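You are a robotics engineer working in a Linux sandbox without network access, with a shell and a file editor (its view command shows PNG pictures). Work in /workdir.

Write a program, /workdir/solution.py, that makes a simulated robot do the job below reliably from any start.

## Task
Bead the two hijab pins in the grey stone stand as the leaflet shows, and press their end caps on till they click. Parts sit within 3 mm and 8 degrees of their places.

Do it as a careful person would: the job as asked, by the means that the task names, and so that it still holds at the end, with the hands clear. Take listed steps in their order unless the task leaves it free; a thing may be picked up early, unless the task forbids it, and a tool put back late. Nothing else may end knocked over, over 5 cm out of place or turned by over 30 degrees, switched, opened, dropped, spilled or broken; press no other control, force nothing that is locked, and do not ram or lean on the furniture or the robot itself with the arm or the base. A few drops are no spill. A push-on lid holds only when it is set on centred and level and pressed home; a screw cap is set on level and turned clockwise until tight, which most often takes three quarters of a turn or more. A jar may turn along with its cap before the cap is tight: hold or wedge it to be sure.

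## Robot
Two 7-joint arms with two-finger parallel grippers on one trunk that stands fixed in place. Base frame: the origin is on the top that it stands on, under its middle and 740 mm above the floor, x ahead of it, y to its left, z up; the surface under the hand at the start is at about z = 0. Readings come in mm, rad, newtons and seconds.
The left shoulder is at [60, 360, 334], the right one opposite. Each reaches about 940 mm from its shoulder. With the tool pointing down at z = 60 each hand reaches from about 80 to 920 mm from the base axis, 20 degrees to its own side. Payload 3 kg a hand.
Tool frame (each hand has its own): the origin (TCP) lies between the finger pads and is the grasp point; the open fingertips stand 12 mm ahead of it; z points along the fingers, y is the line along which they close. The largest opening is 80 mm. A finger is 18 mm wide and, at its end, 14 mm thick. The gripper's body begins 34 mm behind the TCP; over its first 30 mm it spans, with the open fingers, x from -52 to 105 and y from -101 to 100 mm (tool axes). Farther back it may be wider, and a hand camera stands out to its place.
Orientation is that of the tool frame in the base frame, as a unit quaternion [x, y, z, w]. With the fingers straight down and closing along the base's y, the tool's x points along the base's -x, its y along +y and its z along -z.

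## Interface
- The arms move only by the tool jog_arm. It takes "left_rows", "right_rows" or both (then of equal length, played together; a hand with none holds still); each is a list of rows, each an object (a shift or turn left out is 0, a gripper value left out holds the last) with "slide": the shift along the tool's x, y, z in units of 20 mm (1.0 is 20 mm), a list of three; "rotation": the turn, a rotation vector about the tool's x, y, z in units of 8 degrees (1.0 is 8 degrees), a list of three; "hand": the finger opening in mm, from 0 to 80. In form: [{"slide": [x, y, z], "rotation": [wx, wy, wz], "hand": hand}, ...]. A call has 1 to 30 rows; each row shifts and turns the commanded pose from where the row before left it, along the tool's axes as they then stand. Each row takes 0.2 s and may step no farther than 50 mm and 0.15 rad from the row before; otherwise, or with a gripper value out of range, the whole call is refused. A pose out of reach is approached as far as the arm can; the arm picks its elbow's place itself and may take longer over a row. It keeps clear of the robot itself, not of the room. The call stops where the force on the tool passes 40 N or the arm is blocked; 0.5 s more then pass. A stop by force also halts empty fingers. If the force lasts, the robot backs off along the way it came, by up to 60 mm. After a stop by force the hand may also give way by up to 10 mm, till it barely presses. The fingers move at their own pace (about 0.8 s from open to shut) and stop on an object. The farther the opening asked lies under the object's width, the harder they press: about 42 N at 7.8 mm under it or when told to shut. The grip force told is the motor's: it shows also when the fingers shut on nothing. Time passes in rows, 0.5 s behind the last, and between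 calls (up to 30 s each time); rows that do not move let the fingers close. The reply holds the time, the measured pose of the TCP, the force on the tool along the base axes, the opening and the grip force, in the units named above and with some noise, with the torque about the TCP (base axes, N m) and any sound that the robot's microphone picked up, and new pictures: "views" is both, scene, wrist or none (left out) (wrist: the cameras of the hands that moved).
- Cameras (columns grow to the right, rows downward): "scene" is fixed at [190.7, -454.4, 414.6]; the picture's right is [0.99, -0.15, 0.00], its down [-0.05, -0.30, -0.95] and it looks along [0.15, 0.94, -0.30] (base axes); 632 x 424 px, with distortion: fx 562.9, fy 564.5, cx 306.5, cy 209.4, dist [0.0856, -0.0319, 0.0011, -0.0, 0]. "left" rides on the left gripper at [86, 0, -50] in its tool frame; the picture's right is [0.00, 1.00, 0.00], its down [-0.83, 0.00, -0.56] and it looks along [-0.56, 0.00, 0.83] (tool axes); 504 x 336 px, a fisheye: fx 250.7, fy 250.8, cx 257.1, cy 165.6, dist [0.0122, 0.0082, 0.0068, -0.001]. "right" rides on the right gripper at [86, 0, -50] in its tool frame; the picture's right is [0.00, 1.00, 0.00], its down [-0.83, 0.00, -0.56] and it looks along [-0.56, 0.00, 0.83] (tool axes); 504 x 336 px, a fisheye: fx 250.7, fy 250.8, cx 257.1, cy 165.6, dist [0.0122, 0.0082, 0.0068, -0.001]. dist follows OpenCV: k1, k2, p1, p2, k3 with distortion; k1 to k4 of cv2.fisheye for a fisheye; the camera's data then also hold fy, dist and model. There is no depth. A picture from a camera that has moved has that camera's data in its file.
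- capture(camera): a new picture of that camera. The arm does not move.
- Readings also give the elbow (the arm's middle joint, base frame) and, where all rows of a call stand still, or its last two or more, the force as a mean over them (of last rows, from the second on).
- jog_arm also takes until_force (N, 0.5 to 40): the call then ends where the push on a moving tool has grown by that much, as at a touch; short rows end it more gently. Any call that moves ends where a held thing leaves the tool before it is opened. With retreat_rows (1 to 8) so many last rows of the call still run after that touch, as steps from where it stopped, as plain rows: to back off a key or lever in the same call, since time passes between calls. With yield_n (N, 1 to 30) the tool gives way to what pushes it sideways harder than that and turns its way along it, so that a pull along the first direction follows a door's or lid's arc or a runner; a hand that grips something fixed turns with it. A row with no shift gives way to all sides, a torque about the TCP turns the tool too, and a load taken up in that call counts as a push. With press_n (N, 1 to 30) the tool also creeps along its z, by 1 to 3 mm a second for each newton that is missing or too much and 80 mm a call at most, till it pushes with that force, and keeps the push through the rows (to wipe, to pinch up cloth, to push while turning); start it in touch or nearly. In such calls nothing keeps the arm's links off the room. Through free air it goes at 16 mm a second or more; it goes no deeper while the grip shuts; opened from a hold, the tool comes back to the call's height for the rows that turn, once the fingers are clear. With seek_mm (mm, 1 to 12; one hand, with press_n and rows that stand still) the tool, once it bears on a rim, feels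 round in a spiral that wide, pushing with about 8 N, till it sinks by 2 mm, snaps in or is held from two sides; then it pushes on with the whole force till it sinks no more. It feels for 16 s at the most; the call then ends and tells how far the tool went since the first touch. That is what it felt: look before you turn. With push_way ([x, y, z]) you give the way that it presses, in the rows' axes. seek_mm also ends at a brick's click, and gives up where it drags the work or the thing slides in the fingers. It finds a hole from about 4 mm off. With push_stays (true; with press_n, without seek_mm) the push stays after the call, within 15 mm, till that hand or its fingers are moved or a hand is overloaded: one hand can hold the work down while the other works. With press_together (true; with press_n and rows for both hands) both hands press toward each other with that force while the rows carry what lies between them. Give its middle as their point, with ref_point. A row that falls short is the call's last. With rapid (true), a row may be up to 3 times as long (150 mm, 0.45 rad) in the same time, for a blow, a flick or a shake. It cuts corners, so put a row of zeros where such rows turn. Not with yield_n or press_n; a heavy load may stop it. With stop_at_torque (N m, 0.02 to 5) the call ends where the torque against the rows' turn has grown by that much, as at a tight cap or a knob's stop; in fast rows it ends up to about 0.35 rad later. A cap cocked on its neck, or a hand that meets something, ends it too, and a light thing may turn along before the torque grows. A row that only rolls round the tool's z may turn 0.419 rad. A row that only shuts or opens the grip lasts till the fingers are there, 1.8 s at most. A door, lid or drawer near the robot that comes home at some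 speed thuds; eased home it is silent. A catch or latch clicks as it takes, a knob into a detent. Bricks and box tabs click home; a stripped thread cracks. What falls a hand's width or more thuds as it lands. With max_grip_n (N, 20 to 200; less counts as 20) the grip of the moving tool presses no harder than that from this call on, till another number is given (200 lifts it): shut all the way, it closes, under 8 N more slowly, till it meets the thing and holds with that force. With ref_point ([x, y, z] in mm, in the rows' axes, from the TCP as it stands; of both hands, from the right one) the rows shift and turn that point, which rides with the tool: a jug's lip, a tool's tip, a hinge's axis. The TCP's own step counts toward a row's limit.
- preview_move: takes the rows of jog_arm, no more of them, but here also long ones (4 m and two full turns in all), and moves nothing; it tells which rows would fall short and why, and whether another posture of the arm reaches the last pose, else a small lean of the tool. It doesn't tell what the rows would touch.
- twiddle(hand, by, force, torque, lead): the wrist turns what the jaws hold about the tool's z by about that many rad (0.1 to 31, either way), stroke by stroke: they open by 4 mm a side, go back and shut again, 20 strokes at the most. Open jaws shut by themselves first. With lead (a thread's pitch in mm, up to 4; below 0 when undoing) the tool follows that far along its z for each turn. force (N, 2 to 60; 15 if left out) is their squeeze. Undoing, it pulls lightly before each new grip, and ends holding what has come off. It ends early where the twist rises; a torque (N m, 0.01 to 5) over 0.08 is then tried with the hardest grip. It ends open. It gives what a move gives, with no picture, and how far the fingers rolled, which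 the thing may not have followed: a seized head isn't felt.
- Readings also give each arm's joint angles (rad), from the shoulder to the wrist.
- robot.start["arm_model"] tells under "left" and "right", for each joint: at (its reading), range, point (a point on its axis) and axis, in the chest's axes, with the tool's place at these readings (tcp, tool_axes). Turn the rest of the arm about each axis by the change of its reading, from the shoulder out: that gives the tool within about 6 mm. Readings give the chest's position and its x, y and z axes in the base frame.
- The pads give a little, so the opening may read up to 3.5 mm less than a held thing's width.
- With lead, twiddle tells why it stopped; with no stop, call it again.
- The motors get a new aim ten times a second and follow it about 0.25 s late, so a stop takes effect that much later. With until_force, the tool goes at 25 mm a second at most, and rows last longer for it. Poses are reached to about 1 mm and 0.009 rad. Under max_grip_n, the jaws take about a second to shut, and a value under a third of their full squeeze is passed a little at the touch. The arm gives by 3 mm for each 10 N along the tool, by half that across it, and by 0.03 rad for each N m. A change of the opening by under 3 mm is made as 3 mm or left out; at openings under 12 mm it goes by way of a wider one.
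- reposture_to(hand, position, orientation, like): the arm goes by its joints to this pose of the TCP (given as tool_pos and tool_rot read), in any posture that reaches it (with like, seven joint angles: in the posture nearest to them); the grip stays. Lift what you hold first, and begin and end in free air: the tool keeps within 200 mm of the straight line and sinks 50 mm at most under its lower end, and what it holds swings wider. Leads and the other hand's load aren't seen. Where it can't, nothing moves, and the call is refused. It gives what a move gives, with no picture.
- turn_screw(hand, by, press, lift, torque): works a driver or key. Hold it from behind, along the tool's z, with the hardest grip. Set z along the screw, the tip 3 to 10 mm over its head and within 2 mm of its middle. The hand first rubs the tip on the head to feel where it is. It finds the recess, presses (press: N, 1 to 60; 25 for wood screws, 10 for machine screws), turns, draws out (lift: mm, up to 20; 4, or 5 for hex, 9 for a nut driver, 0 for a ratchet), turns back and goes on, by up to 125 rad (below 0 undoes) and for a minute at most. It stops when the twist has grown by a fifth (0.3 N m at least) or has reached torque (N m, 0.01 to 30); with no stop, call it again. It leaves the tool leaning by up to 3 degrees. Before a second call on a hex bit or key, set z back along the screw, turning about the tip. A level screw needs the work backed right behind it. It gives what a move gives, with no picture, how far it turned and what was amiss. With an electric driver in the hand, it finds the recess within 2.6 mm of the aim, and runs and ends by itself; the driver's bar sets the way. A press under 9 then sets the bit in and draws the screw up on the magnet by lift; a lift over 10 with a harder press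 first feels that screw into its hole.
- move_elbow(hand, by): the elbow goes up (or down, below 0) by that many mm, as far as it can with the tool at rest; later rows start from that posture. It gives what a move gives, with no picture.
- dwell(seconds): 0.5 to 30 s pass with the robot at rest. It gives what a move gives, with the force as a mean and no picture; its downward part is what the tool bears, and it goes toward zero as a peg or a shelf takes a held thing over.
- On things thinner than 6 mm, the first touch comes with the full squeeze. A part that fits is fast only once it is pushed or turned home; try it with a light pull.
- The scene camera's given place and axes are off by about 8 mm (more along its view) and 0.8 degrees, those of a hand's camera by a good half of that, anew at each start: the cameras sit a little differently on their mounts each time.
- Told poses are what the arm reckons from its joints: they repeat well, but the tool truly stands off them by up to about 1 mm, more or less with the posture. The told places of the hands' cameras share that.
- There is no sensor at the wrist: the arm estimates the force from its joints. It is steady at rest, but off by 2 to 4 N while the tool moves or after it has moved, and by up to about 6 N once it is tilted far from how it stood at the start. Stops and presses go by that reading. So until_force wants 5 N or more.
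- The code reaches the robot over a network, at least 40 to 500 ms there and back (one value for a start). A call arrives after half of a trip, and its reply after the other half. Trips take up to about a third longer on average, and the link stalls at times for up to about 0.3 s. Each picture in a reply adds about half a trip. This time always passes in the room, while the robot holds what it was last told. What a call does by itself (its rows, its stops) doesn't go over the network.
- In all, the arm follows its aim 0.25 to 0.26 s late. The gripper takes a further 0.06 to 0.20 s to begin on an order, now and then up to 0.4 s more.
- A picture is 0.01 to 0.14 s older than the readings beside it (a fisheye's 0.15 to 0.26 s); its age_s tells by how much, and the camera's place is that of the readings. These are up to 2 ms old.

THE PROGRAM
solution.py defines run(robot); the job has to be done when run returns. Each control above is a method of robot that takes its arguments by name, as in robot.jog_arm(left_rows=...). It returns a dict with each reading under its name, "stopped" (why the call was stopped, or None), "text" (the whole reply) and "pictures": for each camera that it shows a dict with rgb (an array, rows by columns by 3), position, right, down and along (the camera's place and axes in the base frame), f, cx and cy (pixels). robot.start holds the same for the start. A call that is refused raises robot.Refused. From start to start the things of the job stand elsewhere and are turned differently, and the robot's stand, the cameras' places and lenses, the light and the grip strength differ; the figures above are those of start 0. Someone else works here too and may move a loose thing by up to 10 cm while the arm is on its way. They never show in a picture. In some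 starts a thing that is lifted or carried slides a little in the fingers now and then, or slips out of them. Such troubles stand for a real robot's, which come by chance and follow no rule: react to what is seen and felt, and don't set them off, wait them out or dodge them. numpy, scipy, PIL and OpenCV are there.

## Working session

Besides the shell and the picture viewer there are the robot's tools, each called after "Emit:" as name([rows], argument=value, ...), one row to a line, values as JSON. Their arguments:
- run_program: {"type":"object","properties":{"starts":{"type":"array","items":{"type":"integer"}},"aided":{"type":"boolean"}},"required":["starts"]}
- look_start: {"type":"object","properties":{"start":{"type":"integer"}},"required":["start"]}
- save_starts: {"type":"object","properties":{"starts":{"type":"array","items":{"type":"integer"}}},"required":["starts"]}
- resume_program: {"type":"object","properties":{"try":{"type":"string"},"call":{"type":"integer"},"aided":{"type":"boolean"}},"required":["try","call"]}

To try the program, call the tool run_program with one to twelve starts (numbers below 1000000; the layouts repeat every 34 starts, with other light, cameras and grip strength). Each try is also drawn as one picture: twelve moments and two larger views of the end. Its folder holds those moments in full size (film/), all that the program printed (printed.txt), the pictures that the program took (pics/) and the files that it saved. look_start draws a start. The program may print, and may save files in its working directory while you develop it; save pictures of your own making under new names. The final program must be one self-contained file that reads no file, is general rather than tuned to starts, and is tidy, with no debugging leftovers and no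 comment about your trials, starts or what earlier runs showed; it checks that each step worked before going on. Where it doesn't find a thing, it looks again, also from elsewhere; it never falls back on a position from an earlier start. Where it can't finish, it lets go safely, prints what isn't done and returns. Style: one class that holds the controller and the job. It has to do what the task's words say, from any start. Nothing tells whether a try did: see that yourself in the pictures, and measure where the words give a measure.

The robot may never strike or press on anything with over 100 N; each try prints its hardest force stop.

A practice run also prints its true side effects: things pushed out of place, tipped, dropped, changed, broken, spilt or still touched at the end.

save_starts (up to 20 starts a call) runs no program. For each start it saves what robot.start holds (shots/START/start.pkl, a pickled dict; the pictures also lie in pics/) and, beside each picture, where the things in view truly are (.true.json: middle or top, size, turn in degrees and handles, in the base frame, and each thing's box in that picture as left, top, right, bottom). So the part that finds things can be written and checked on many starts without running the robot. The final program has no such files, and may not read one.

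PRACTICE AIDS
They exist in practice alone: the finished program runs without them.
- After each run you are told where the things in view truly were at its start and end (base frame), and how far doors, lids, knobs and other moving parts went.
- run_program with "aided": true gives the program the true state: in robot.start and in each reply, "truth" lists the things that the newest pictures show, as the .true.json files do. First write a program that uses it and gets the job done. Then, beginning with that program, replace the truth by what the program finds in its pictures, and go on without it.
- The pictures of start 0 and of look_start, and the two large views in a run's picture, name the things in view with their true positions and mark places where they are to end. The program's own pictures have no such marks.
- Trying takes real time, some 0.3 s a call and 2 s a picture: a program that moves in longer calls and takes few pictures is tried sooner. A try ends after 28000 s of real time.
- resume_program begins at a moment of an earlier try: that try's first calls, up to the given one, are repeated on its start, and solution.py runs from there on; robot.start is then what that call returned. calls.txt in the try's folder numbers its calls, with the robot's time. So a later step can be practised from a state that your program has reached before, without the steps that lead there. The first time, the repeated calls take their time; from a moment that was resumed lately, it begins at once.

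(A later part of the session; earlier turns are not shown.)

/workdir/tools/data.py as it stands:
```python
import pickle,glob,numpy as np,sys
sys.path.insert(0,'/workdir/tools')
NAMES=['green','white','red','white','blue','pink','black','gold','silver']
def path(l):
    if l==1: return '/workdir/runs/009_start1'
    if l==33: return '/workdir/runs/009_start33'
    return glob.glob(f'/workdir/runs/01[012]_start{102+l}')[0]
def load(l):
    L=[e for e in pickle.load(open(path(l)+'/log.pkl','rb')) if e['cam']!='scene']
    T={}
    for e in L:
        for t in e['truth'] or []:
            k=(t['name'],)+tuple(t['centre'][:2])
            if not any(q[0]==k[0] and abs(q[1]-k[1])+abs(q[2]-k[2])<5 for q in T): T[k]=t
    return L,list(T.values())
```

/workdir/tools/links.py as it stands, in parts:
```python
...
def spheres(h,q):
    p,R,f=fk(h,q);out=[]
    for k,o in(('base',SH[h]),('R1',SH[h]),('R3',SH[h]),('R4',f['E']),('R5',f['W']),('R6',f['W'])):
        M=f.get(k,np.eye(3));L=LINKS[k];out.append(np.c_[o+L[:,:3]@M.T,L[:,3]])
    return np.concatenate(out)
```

```bash
mkdir -p /workdir/src; cd /workdir; cat > src/a_head.py <<'E'
"""Bead two hijab pins in the stone stand and press their end caps on.

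Lengths are in mm and in the base frame. A hand's stance is a heading (the bearing
from the fingers to its camera) and a tilt (camera side raised), both in degrees.
"""
from types import SimpleNamespace

import cv2
import numpy as np
from scipy.ndimage import gaussian_filter1d, maximum_filter
from scipy.optimize import least_squares, linear_sum_assignment
from scipy.spatial.distance import cdist
from scipy.spatial.transform import Rotation

# The leaflet's steps: both pins, the beads layer by layer, both caps.
STEPS = [("pin", "gold", "gold"), ("pin", "silver", "silver"),
         ("bead", "green", "gold"), ("bead", "blue", "silver"),
         ("bead", "white", "gold"), ("bead", "pink", "silver"),
         ("bead", "red", "gold"), ("bead", "black", "silver"),
         ("bead", "white", "gold"),
         ("cap", "gold", "gold"), ("cap", "silver", "silver")]

# Sizes. A profile lists (radius, height) about a part's middle.
PIN_LENGTH = {"gold": 104.0, "silver": 94.0}
PIN_BELOW_COLLAR, COLLAR_HEIGHT, PIN_RADIUS = 47.0, 9.0, 1.4
HEIGHT = {"bead": 10.0, "cap": 14.0}
PROFILE = {"bead": np.array([(4, 5), (6, 4.6), (7, 3.3), (7.5, 1.2),
                             (7.5, -1.2), (7, -3.3), (6, -4.6), (4, -5)]),
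           "cap": np.array([(0, 7), (2.3, 6.55), (4.2, 5.25), (5.5, 3.3), (6, 1), (6, -6.3), (5.5, -7)])}
BORE_RADIUS = 2.1
STAND = dict(size=(110, 55, 52), pitch=56, ring=11, hue=(0.04, 0.01))
BLOCK = dict(size=(100, 60, 50), pitch=48, ring=10, hue=(0.36, 0.56))
BOARD_SIZE = (220, 115, 5)
ROLL_RADIUS, ROLL_HEIGHT = 24.0, 92.0
LEAFLET_WIDTH, LEAFLET_DEPTH, LEAFLET_SLOPE = 420.0, 193.0, 65.0
WALL_GAP = 22.0

# Colours are brightness, red minus green and yellow minus blue; a hue is the last two over the first.
OPPONENT = np.array([[1 / 3, 1 / 3, 1 / 3], [1.2, -1.2, 0], [0.6, 0.6, -1.2]])
TABLE_RGB, TABLE_HUE = (1.15, 1.0, 0.87), (0.18, 0.24)

# The arms. The left one mirrors the right one. Links and hand are spheres (x, y, z, radius).
HANDS = ("left", "right")
SHOULDER = {"left": np.array([60, 360, 334.0]), "right": np.array([60, -360, 334.0])}
SIGN = {"left": np.array([-1, 1, -1, 1, -1, 1, -1]), "right": np.ones(7)}
LOW = np.array([-2.862, -1.728, -2.862, 0.105, -2.862, -0.576, -3.648])
HIGH = np.array([2.862, 1.728, 2.862, 3.037, 2.862, 3.124, 2.077])
UPPER_ARM, FOREARM, WRIST = np.array([82.5, 0, 316]), np.array([-82.5, 0, 384]), np.array([-88, 0, 207.0])
LINKS = [
    np.r_[np.linspace((0, 0, -334, 76), (0, 0, -190, 58), 5), np.linspace((0, 0, -150, 57), (0, 0, -40, 57), 3),
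          [(-50, 0, -300, 80), (-80, 0, -300, 70)]],
    np.r_[np.linspace((0, -72, 0, 58), (0, 72, 0, 58), 4), [(0, -35, -60, 57)]],
    np.r_[np.linspace((0, 0, 80, 60), (0, 0, 230, 58), 4), [(40, 25, 275, 58)],
          np.linspace((82.5, -55, 316, 57), (82.5, 55, 316, 57), 3)],
    np.r_[[(-40, -25, 45, 58)], np.linspace((-82.5, 0, 100, 58), (-82.5, 0, 170, 58), 3)],
    np.r_[np.linspace((0, 35, -175, 45), (0, 78, -110, 32), 3), [(0, 88, -65, 32), (0, 88, -30, 38)],
          np.linspace((0, -5, 0, 48), (0, 82, 0, 48), 4)],
    np.r_[[(-45, 0, 0, 46)], np.linspace((-88, 0, -40, 44), (-88, 0, 65, 46), 4)]]
PALM = np.array(
    [(0, y, z, 25) for y in np.linspace(-79, 79, 7) for z in (-58, -88)]
    + [(x, y, -38, 5) for x in (-18, 18) for y in np.linspace(-97, 97, 11)]
    + [(x, y, z, 5) for x, w in ((-48, 15), (111, 11)) for y in (-w, w) for z in (-48, -82)]
    + [(-32, 0, -63, 21), (40, 0, -72, 20), (68, 0, -68, 20), (94, 0, -66, 22), (0, 0, -130, 47), (0, 0, -162, 47)]
    + [(0, y, -138, 26) for y in (-72, -45, 45, 72)])
FINGER = np.array([(x, y, 12, 0) for x in (-9, 9) for y in (0, 7, 14)]
                  + [(x, 7, z, 7) for x in (-3, 3) for z in (4, -4)] + [(0, 14, -14, 13), (0, 15, -27, 14)])
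MAST = np.array([(-45, 0, z, 75 if z < 150 else 55) for z in range(0, 800, 50)])
PARK = {"left": ((330, 385, 520), 185, 20), "right": ((330, -170, 360), 215, 25)}
UP = np.array([0, 0, 1.0])


def unit(v):
    return v / (np.linalg.norm(v, axis=-1, keepdims=True) + 1e-9)


def flat(v):
    return v * np.array([1, 1, 0])


def circle(n):
    angle = np.arange(n) * 2 * np.pi / n
    return np.stack([np.cos(angle), np.sin(angle)], -1)


def turn(axis, angle):
    """Rotation matrices about y or z, for any array of angles in rad."""
    i, j = (2, 0) if axis == "y" else (0, 1)
    out = np.tile(np.eye(3), np.shape(angle) + (1, 1))
    out[..., i, i] = out[..., j, j] = np.cos(angle)
    out[..., j, i], out[..., i, j] = np.sin(angle), -np.sin(angle)
    return out


def stance(heading, tilt):
    return turn("z", np.radians(heading + 180)) @ turn("y", np.radians(tilt)) @ np.diag([-1.0, 1, -1])


def solid(centre, half, rot=np.eye(3), radius=0.0, weight=1.0):
    """A box whose upright edges are rounded outward by radius; weight scales distances to it."""
    return np.r_[centre, half, np.ravel(rot), radius, weight]


class Setback(RuntimeError):
    """A step did not work out and has to be tried afresh."""


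class PinBeader:
E
cat > src/c_plan.py <<'E'
    # ------------------------------------------------------------------ kinematics

    @staticmethod
    def forward(hand, joints):
        """Tool position, tool rotation and link frames for one posture or many."""
        q = np.moveaxis(joints * SIGN[hand], -1, 0)
        swivel = turn("z", q[0])
        upper = swivel @ turn("y", q[1]) @ turn("z", q[2])
        lower = upper @ turn("y", q[3])
        roll = lower @ turn("z", q[4])
        bend = roll @ turn("y", q[5])
        elbow = SHOULDER[hand] + upper @ UPPER_ARM
        wrist = elbow + lower @ FOREARM
        shoulder = np.broadcast_to(SHOULDER[hand], elbow.shape)
        frames = [(shoulder, turn("z", 0 * q[0])), (shoulder, swivel), (shoulder, upper),
                  (elbow, lower), (wrist, roll), (wrist, bend)]
        return wrist + bend @ WRIST, bend @ turn("z", q[6]), frames

    @staticmethod
    def inverse(hand, pos, rot, count=90):
        """Elbow-up postures that reach a pose, swept over the last joint."""
        q7 = np.linspace(LOW[6], HIGH[6], count) * SIGN[hand][6]
        bend = rot @ turn("z", -q7)
        reach = pos - bend @ WRIST - SHOULDER[hand]
        a, b = np.linalg.norm(UPPER_ARM), np.linalg.norm(FOREARM)
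        found = []
        with np.errstate(invalid="ignore", divide="ignore"):
            q4 = (np.arccos(((reach ** 2).sum(1) - a * a - b * b) / (2 * a * b))
                  + np.arcsin(UPPER_ARM[0] / a) - np.arcsin(FOREARM[0] / b))
            span = turn("y", -q4) @ UPPER_ARM + FOREARM
            x, _, z = np.einsum("nij,ni->jn", bend, reach)
            for side in (1, -1):
                q6 = (np.arctan2(-x, z) + side * np.arccos(span[:, 2] / np.hypot(x, z)) + 1.5) % (2 * np.pi) - 1.5
                roll = bend @ turn("y", -q6)
                u, v, _ = np.einsum("nij,ni->jn", roll, reach)
                q5 = np.arctan2(-v / span[:, 0], u / span[:, 0])
                upper = roll @ turn("z", -q5) @ turn("y", -q4)
                for s in (1, -1):
                    found.append(np.stack([np.arctan2(s * upper[:, 1, 2], s * upper[:, 0, 2]),
                                           s * np.arccos(upper[:, 2, 2]),
                                           np.arctan2(s * upper[:, 2, 1], -s * upper[:, 2, 0]), q4, q5, q6, q7], -1))
            q = np.concatenate(found) * SIGN[hand]
            return q[np.all((q > LOW + 0.03) & (q < HIGH - 0.03), 1) & (abs(q[:, 2]) < 2) & (abs(q[:, 1]) < 1.6)]

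    def follow(self, hand, joints, shift):
        """The postures through which the arm passes when it is jogged by a shift."""
        count = int(np.linalg.norm(shift) // 12) + 1
        path = [joints]
        for _ in range(count):
            pos, rot, _ = self.forward(hand, path[-1] + 1e-4 * np.eye(8, 7, -1))
            jacobian = np.c_[(pos[1:] - pos[0]) / 1000, Rotation.from_matrix(rot[1:] @ rot[0].T).as_rotvec()].T / 1e-4
            path.append(path[-1] + np.linalg.pinv(jacobian) @ np.r_[shift / count / 1000, 0, 0, 0])
        return np.array(path)

    # ------------------------------------------------------------------ keeping clear

    @staticmethod
    def placed(spheres, pos, rot):
        centres = pos[..., None, :] + spheres[:, :3] @ np.swapaxes(rot, -1, -2)
        return np.concatenate([centres, np.broadcast_to(spheres[:, 3:], centres.shape[:-1] + (1,))], -1)

    @staticmethod
    def gripper(gap):
        finger = FINGER + (0, gap / 2, 0, 0)
        return np.r_[PALM, finger, finger * (1, -1, 1, 1)]

    def body(self, hand, joints, tool):
        """Spheres of an arm, link by link, with those of the tool last."""
        pos, rot, frames = self.forward(hand, joints)
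        mirror = (1, SIGN[hand][0], 1, 1)
        return [self.placed(link * mirror, *frame) for link, frame in zip(LINKS, frames)] + [self.placed(tool, pos, rot)]

    def obstacles(self, without=()):
        """Everything known to stand on the table, as solids."""
        out = list(self.room)
        for box in (self.stand, self.block):
            if box is not None:
                half = np.array(box.size) / 2
                out.append(solid(box.pos + half[2] * UP, half + 1, turn("z", box.yaw)))
        for part in self.parts:
            if part.pos is None or any(part is other for other in without):
                continue
            if part.kind == "pin":
                reach = PIN_LENGTH[part.colour] / 2
                middle = part.pos + part.axis * (reach - PIN_BELOW_COLLAR)
                rot = np.c_[self.fan(part.axis, 4)[:2].T, part.axis]
                out.append(solid(middle, (0, 0, reach + 6), rot, radius=8))
            else:
                out.append(solid(part.pos, (0, 0, 7), radius=9))
        return np.array(out)

    @staticmethod
    def clearance(spheres, solids):
        """Least weighted distance from each set of spheres to the solids."""
        least = np.full(spheres.shape[:-1], np.inf)
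        for s in solids:
            d = abs((spheres[..., :3] - s[:3]) @ s[6:15].reshape(3, 3)) - s[3:6]
            beside = np.hypot(np.maximum(d[..., 0], 0), np.maximum(d[..., 1], 0)) - s[15]
            beside += np.minimum(np.maximum(d[..., 0], d[..., 1]), 0)
            distance = np.hypot(np.maximum(beside, 0), np.maximum(d[..., 2], 0))
            distance += np.minimum(np.maximum(beside, d[..., 2]), 0)
            least = np.minimum(least, (distance - spheres[..., 3]) * s[16])
        return least.min(-1)

    def arm_clearance(self, hand, joints, tool, solids, other_joints):
        """For each posture, the room left to the solids, the arm's own links and the other arm."""
        other = HANDS[hand == "left"]
        fixed = np.concatenate(self.body(other, other_joints, PALM) + [MAST])
        links = self.body(hand, joints, tool)
        moving, front = np.concatenate(links[2:], 1), np.concatenate(links[4:], 1)
        back = np.concatenate(links[:3], 1)
        apart = (cdist(moving[..., :3].reshape(-1, 3), fixed[:, :3]) - fixed[:, 3]).min(1)
        apart = (apart.reshape(moving.shape[:2]) - moving[..., 3]).min(1)
        own = [(cdist(a[:, :3], b[:, :3]) - a[:, 3:] - b[:, 3]).min() for a, b in zip(front, back)]
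        return np.min([self.clearance(np.concatenate(links[2:-1], 1), solids) - 6,
                       self.clearance(links[-1], solids), apart - 15, np.array(own) - 8], 0)

    # ------------------------------------------------------------------ planning

    @staticmethod
    def strain(q):
        """How ill a posture suits fine work: near joint limits, twisted or stretched."""
        slack = np.minimum(q - LOW, HIGH - q) / (0.4, 0.4, 0.4, 0.15, 0.4, 0.4, 0.3)
        return ((np.maximum(1 - slack, 0) ** 2).sum(-1) + 0.15 * (abs(q[..., 2]) + abs(q[..., 4]))
                + 1.5 * np.maximum(1.1 - q[..., 3], 0))

    def parked(self, hand):
        pos, heading, tilt = PARK[hand]
        q = self.inverse(hand, np.array(pos), stance(heading, tilt))
        return q[self.strain(q).argmin()]

    def approach(self, hand, point, tilt, hold, rise, gap, without=(), headings=range(0, 360, 10)):
        """The best stance for bringing the tool's point hold straight down onto a point, or None."""
        solids, tool = self.obstacles(without), self.gripper(gap)
        other = self.parked(HANDS[hand == "left"])
        headings = np.array([h for h in headings if not any(
            hand == b[0] and tilt == b[1] and abs((h - b[2] + 180) % 360 - 180) < 25
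            and np.linalg.norm(point - b[3]) < 15 for b in self.barred)], float)
        rots = stance(headings, tilt)
        tcps = point - rots @ hold
        room = self.clearance(self.placed(tool, tcps, rots), solids)
        options = []
        for k in np.nonzero(room > 0)[0]:
            q = self.inverse(hand, tcps[k], rots[k])
            cost = self.strain(q) + 0.04 * abs(q - self.joints(hand)).sum(1) + 2 * max(1 - room[k] / 20, 0) ** 2
            options += [(c, k, posture) for c, posture in zip(cost, q)]
        options.sort(key=lambda option: option[0])
        best = None
        for first in range(0, len(options), 60):
            batch = options[first:first + 60]
            free = self.arm_clearance(hand, np.array([o[2] for o in batch]), PALM, solids, other)
            for (cost, k, q), space in zip(batch, free):
                if space <= 0 or (best and cost + max(1 - space / 25, 0) ** 2 >= best.cost):
                    continue
                path = self.follow(hand, q, rise * UP)
                space = self.arm_clearance(hand, path, PALM, solids, other).min()
                cost += max(1 - space / 25, 0) ** 2 + self.strain(path).max() - self.strain(q)
                smooth = abs(np.diff(path, axis=0)).max() < 0.15
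                within = np.all((path > LOW + 0.02) & (path < HIGH - 0.02))
                if space > 0 and smooth and within and (best is None or cost < best.cost):
                    best = SimpleNamespace(hand=hand, heading=headings[k], tilt=tilt, rot=rots[k], hold=hold,
                                           point=point, above=path[-1], cost=cost)
            if best and best.cost < batch[-1][0]:
                break
        return best

    @staticmethod
    def pinch(tilt, depth):
        """Where between the pads a point lies that is depth above the fingers' lowest corner."""
        sin, cos = np.sin(np.radians(tilt)), np.cos(np.radians(tilt))
        x = -np.clip(tilt / 5.5, -6, 6)
        return np.array([x, 0, 12 - (depth - (9 - abs(x)) * abs(sin)) / cos])

E
cat > dev/feas.py <<'E'
import sys,time; sys.path[:0]=['/workdir/tools']
from data import load
exec(open('/workdir/src/a_head.py').read()+open('/workdir/src/c_plan.py').read()+'''
    @staticmethod
    def fan(axis,n):
        a=unit(np.cross(axis,(.31,.57,.76))); b=np.cross(axis,a); c=circle(n)
        return a[...,None,:]*c[:,:1]+b[...,None,:]*c[:,1:]
    def joints(s,h): return s.parked(h)
''')
def world(l):
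    L,T=load(l); s=PinBeader(); s.barred=[]; g=lambda n:[t for t in T if t['name']==n]
    row=max(t['centre'][1] for t in g('rolled hijab')); edge=row+575
    lf=max(g('leaflet'),key=lambda t:t['centre'][1]); R=turn('z',np.radians(lf['yaw']+90)); foot=flat(np.array(lf['centre']))-R[:,0]*96.5
    F=R@turn('y',np.radians(90-LEAFLET_SLOPE)); bd=g('bead board')[0]
    s.room=[solid((400,0,-50),(2000,2000,50),weight=12),solid((400,edge+WALL_GAP+500,0),(2000,500,2000)),solid(foot+F@(100,0,150),(100,213,200),F),
      solid((foot[0]+193+500,0,0),(500,2000,2000)),solid((foot[0]+190,row-510,0),(200,500,265)),solid((500,row-510,0),(300,500,70)),
      solid(flat(np.array(bd['centre'])),(110,57.5,5),turn('z',np.radians(bd['yaw'])),weight=12)]
    xs=[t['centre'][0] for t in g('rolled hijab')]
    s.room+=[solid((x,y,0),(0,0,94),radius=27) for x in set(xs) for y in (row,row-80)]
    mk=lambda t,K:SimpleNamespace(pos=flat(np.array(t['centre'])),yaw=np.radians(t['yaw']),**K)
    s.stand=mk(g('pin stand')[0],STAND); s.block=mk(g('wooden block')[0],BLOCK)
    s.parts=[SimpleNamespace(kind='pin',colour='gold' if t['size'][2]>100 else 'silver',pos=flat(np.array(t['centre']))+50*UP,axis=UP) for t in g('hijab pin')]
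    s.parts+=[SimpleNamespace(kind=t['name'][-4:].strip(),pos=np.array(t['centre']),axis=UP,colour='') for t in T if t['name'] in('bead','end cap')]
    return s
if __name__=='__main__':
  TS=(-15,0,15,25,35,45,60)
  f=lambda a:'  -' if a is None else '%3d'%min(a.cost*10,99)
  for l in range(int(sys.argv[1]),34,2):
    s=world(l); t0=time.time(); out=[]
    seat={c:s.stand.pos+turn('z',s.stand.yaw)@(k,0,52) for c,k in(('gold',-28),('silver',28))}
    for p in sorted(s.parts[:2],key=lambda p:p.colour):
        ok={}
        for h in HANDS:
          for t in TS:
            z=PIN_LENGTH[p.colour]-47-19; a=s.approach(h,p.pos+z*UP,t,np.zeros(3),62,24,[p]); b=a and s.approach(h,seat[p.colour]+z*UP,t,np.zeros(3),66,24,[p])
            if b: ok[h[0]+str(t)]=round(a.cost+b.cost,1)
        out.append(' '.join(f'{k}:{v}' for k,v in sorted(ok.items(),key=lambda k:k[1])[:2])+f'({len(ok)})'); p.pos=seat[p.colour]
    TH={}
    for h in HANDS:
        for t in TS:
            r=[s.approach(h,p.pos+(PIN_LENGTH[p.colour]-47-22)*UP,t,s.pinch(t,3.8),50,24,[p]) for p in s.parts[:2]]
            if all(r): TH[h,t]=max(a.cost for a in r)
    o=[]
    for p in s.parts[2:]:
        c={}
        for h in HANDS:
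            for t in TS:
                a=s.approach(h,p.pos,t,s.pinch(t,3.8),40,24,[p])
                if a: c[h,t]=a.cost
        d=[(c[k]+TH[k],k) for k in c if k in TH and 15<=k[1]<=45]
        o.append('%s%d:%.1f'%(min(d)[1][0][0],min(d)[1][1],min(d)[0]) if d else f"RELAY{[k[0][0]+str(k[1]) for k in c]}{p.pos}")
    print(l,'|',' | '.join(out),'| T',' '.join(f'{k[0][0]}{k[1]}:{v:.1f}' for k,v in sorted(TH.items(),key=lambda k:k[1]) if 15<=k[1]<=45)[:31],'|',' '.join(x for x in o if x[0]=='R' or float(x.split(':')[1])>2.2),round(time.time()-t0),flush=True)
E
export OMP_NUM_THREADS=1; python3 dev/feas.py 0 > /tmp/o0 & python3 dev/feas.py 1 > /tmp/o1; wait; sort -n /tmp/o0 /tmp/o1
```

```text
Still running in the background as job /tmp/bash_jobs.1000/c292b5259498 (pid 2721).
```

```bash
cat /tmp/bash_jobs.1000/c292b5259498/stdout /tmp/bash_jobs.1000/c292b5259498/stderr | cut -c1-260
```

```text
0 | l45:0.8 l60:1.1(6) | l60:0.9 l35:1.1(6) | T l45:0.9 l35:1.0 l25:2.0 | l35:2.3 22
1 | r0:0.4 r15:0.4(13) | r0:0.6 l60:0.8(14) | T r15:0.3 r25:0.5 r35:0.5 r45:0.9 |  33
2 | r-15:0.4 r25:0.5(11) | r0:0.7 l60:0.8(14) | T r25:0.3 r35:0.3 l45:0.4 r15:0.5 |  43
3 | r35:0.8 r45:0.8(8) | l60:0.7 r15:0.8(13) | T r25:0.9 r15:1.4 r35:1.5 l45:1.9 | l45:2.8 r35:4.3 r35:3.4 29
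4 | r-15:0.5 r15:0.5(13) | l60:0.9 r0:1.1(9) | T r45:0.9 r35:1.0 r25:1.3 l45:1.5 | l45:2.4 l45:2.3 l45:3.6 34
5 | r-15:0.4 l60:0.5(13) | r-15:1.8 r0:2.0(5) | T r15:1.4 l45:2.3 r25:2.4 l15:3.0 | l45:3.1 r15:4.0 r15:2.4 l15:4.0 33
6 | r-15:0.9 r15:1.0(11) | l60:0.8 l45:1.1(5) | T l45:0.3 l35:0.9 l15:2.7 r25:3.7 |  46
7 | l35:0.8 l45:0.8(7) | l60:1.0 l15:1.1(10) | T l15:0.4 l45:0.5 l25:0.5 l35:0.6 |  17
8 | l60:1.0 r-15:1.2(8) | l60:0.7 l45:0.9(10) | T l45:0.8 r35:1.3 r25:1.4 r45:1.5 |  37
9 | r25:0.7 r35:0.7(11) | r-15:2.2 l0:2.6(7) | T r25:2.3 l15:2.5 r15:3.0 | l15:2.8 r25:2.8 r25:2.7 RELAY['l-15', 'l0', 'l35', 'l45', 'r-15', 'r0', 'r35', 'r45'][518. 233.   5.] r25:2.7 r25:2.6 r25:2.6 r25:2.6 r25:2.7 49
10 | r-15:0.3 r0:0.3(13) | r0:0.8 r15:1.0(12) | T r15:0.4 r25:0.4 r35:0.5 r45:0.6 | l45:5.9 32
11 | r-15:0.7 r0:0.7(12) | r0:1.1 r-15:1.2(13) | T r25:0.4 r35:0.4 r15:0.6 r45:0.6 | l25:2.3 RELAY[][126. 445.   7.] 39
12 | r25:0.7 r35:0.8(12) | l60:0.7 l25:0.9(13) | T r45:0.7 r35:1.0 l35:1.3 l45:1.4 |  39
13 | r0:0.3 r-15:0.4(14) | r0:0.7 r-15:0.8(14) | T r15:0.3 r25:0.3 r35:0.3 l45:0.3 | l35:3.2 19
14 | r-15:0.4 r15:0.4(13) | l60:0.7 r0:0.7(14) | T r15:0.2 r25:0.3 l45:0.3 r35:0.4 | RELAY[][160. 386.   7.] 34
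15 | r0:0.5 r15:0.6(13) | r0:0.7 r15:1.0(14) | T r45:0.2 r35:0.2 r25:0.2 r15:0.3 |  30
16 | r0:0.3 r15:0.4(13) | r0:0.8 l60:1.1(11) | T r25:0.9 r15:0.9 l45:1.1 r45:1.5 | l45:2.6 51
17 | r0:0.3 r15:0.4(13) | r0:0.7 l60:0.9(12) | T r15:0.3 r25:0.3 l45:0.3 r35:0.3 |  33
18 | r0:0.4 r-15:0.5(13) | r-15:1.7 r35:3.4(2) | T r35:1.5 r25:2.1 r15:2.6 l15:4.7 | RELAY['l-15', 'l0', 'l25', 'l35', 'l45'][432. 464.   5.] r35:2.4 r15:4.5 37
19 | r-15:0.4 l35:0.5(13) | r-15:1.9 r0:1.9(4) | T r15:2.1 r25:2.2 l15:5.7 | RELAY['l-15'][155. 440.   5.] l15:7.8 RELAY['l-15', 'l0', 'l25', 'l35', 'l45'][388. 470.   5.] r15:2.6 r25:4.3 r25:3.5 r25:4.9 RELAY[][167. 369.   7.] r25:3.2 34
20 | r-15:0.4 l35:0.5(13) | l60:0.8 r-15:0.9(13) | T l45:0.2 l35:0.3 r15:0.6 r25:0.7 |  32
21 | l45:0.6 l35:0.7(12) | l60:0.7 r-15:0.8(14) | T r25:0.8 l25:0.9 l35:1.2 r35:1.2 | r35:2.4 29
22 | r-15:0.6 r15:0.9(12) | l35:2.0 r-15:2.2(7) | T l45:1.1 l35:1.2 l25:2.1 r25:2.4 | l25:5.2 48
23 | l-15:1.0 l60:1.7(6) | l60:0.8 l15:0.9(11) | T l35:1.1 l45:2.6 l25:2.6 | l35:3.7 l35:4.4 16
24 | r-15:0.4 r0:0.4(13) | r0:0.6 l60:0.7(14) | T r15:0.2 r25:0.3 r35:0.3 r45:0.5 |  27
25 | r0:0.3 r-15:0.4(13) | r0:0.7 l60:0.8(13) | T r25:0.3 r35:0.3 r15:0.3 l45:0.3 | RELAY['l0'][182. 264.   7.] 30
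26 | r-15:1.6 r25:2.2(7) | l60:3.5 r-15:3.8(2) | T r25:3.3 r45:3.3 | RELAY['l-15', 'l0', 'l15', 'l25', 'l35', 'l45'][386. 480.   5.] r45:3.7 r25:4.3 r25:3.6 r45:3.9 r25:3.7 r25:7.9 RELAY['l-15', 'l15'][135. 503.   7.] RELAY['l-15', 'l0', 'l15', 'l25', 'l35', '
27 | r-15:0.4 l60:0.5(13) | l60:1.0 r0:1.0(12) | T r35:0.4 r25:0.5 r45:0.6 r15:0.8 | r15:2.8 45
28 | r0:0.3 r15:0.5(13) | r0:0.6 r15:0.9(14) | T r45:0.2 r25:0.2 r35:0.2 r15:0.2 | RELAY[][137. 272.   7.] 33
29 | r-15:0.4 r0:0.4(14) | l15:1.5 r-15:1.6(11) | T l25:0.6 l15:0.7 r35:1.1 l35:1.1 |  18
30 | r0:0.4 r-15:0.5(13) | l60:0.7 r0:0.7(14) | T r15:0.3 r25:0.3 l45:0.4 r35:0.4 |  37
31 | r-15:0.6 r25:0.7(10) | l60:0.7 l45:0.8(13) | T r15:0.7 r45:0.8 r25:0.8 r35:1.1 | RELAY['l0', 'r0'][232. 262.   5.] r15:2.9 r35:3.1 l45:2.6 28
32 | r0:0.2 r-15:0.4(14) | r0:0.6 r15:0.9(14) | T r15:0.2 r25:0.2 r35:0.3 r45:0.3 |  26
33 | r-15:0.5 l45:0.7(10) | l60:0.7 l45:0.9(13) | T r35:0.4 r25:0.5 r15:0.6 r45:0.6 | l45:3.1 l45:2.8 35
```

```bash
cd /workdir; grep '^26' /tmp/o0 | cut -c240-; cat > /tmp/a.py <<'E'
import sys; sys.path[:0]=['dev']
from feas import *
for l,xy in ((11,(126,445)),(14,(160,386)),(19,(167,369)),(19,(155,440)),(28,(137,272)),(25,(182,264)),(26,(135,503)),(31,(232,262))):
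    s=world(l); p=min(s.parts,key=lambda p:np.linalg.norm(p.pos[:2]-xy)); print(l,p.pos,round(np.hypot(xy[0]-60,xy[1]-360)),s.stand.pos)
    S=s.obstacles([p])
    for h in HANDS:
        o=[]
        for t in (-28,-22,-15,0,15,35,45,50):
            best=(-99,0)
            for hd in range(0,360,10):
                R=stance(hd,t); tcp=p.pos-R@s.pinch(t,5)
                if s.clearance(s.placed(s.gripper(22),tcp,R),S)<0: continue
                q=s.inverse(h,tcp,R)
                if len(q): best=max(best,(s.arm_clearance(h,q,PALM,S,s.parked(HANDS[h=='left'])).max(),hd))
            o.append('%d:%d@%d'%(t,*best))
        print('   ',h,*o)
E
python3 /tmp/a.py
```

```text
l15', 'l25', 'l35', 'l45'][286. 531.   7.] 29
11 [126. 445.   7.] 108 [307. 361.   0.]
    left -28:8@50 -22:1@50 -15:-5@50 0:-99@0 15:-19@190 35:-8@180 45:0@180 50:5@190
    right -28:-67@260 -22:-64@270 -15:-48@270 0:-99@0 15:-48@90 35:-45@160 45:-38@160 50:-35@160
14 [160. 386.   7.] 103 [286. 320.   0.]
    left -28:3@10 -22:-3@10 -15:-10@10 0:-99@0 15:-18@240 35:-12@150 45:-3@240 50:1@150
    right -28:-3@10 -22:-10@10 -15:-19@10 0:-28@50 15:-26@150 35:-19@150 45:-10@150 50:-4@150
19 [167. 369.   7.] 107 [253. 336.   0.]
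    left -28:-99@0 -22:-98@110 -15:-71@110 0:-99@0 15:-71@290 35:-77@330 45:-87@20 50:-79@40
    right -28:-68@210 -22:-69@210 -15:-63@160 0:-24@330 15:-57@320 35:-75@30 45:-94@20 50:-86@40
19 [155. 440.   5.] 124 [253. 336.   0.]
    left -28:0@350 -22:3@0 -15:3@0 0:-6@10 15:-9@180 35:2@170 45:-20@150 50:-86@20
    right -28:-24@340 -22:-34@340 -15:-38@260 0:-99@0 15:-38@80 35:-19@160 45:-27@150 50:-92@10
28 [137. 272.   7.] 117 [309.  33.   0.]
    left -28:0@270 -22:0@270 -15:0@350 0:-9@350 15:-14@90 35:-63@230 45:-50@220 50:-58@230
    right -28:-2@270 -22:-6@270 -15:-5@350 0:-16@350 15:-21@90 35:-66@230 45:-57@220 50:-76@20
25 [182. 264.   7.] 155 [262. 250.   0.]
    left -28:-29@220 -22:-23@190 -15:-2@180 0:4@10 15:-1@0 35:-31@40 45:-34@30 50:-36@30
    right -28:-36@220 -22:-24@180 -15:-17@180 0:4@0 15:-17@0 35:-36@40 45:-41@30 50:-43@30
26 [135. 503.   7.] 161 [232. 430.   0.]
    left -28:-14@60 -22:-16@150 -15:1@280 0:21@100 15:4@100 35:-11@160 45:-13@330 50:-12@330
    right -28:-78@270 -22:-99@0 -15:-99@0 0:-99@0 15:-99@0 35:-60@100 45:-99@0 50:-99@0
31 [232. 262.   5.] 198 [244. 331.   0.]
    left -28:-99@0 -22:-99@0 -15:-99@0 0:3@110 15:-99@0 35:-99@0 45:-99@0 50:-99@0
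    right -28:-99@0 -22:-99@0 -15:-99@0 0:3@110 15:-99@0 35:-99@0 45:-99@0 50:-99@0
```

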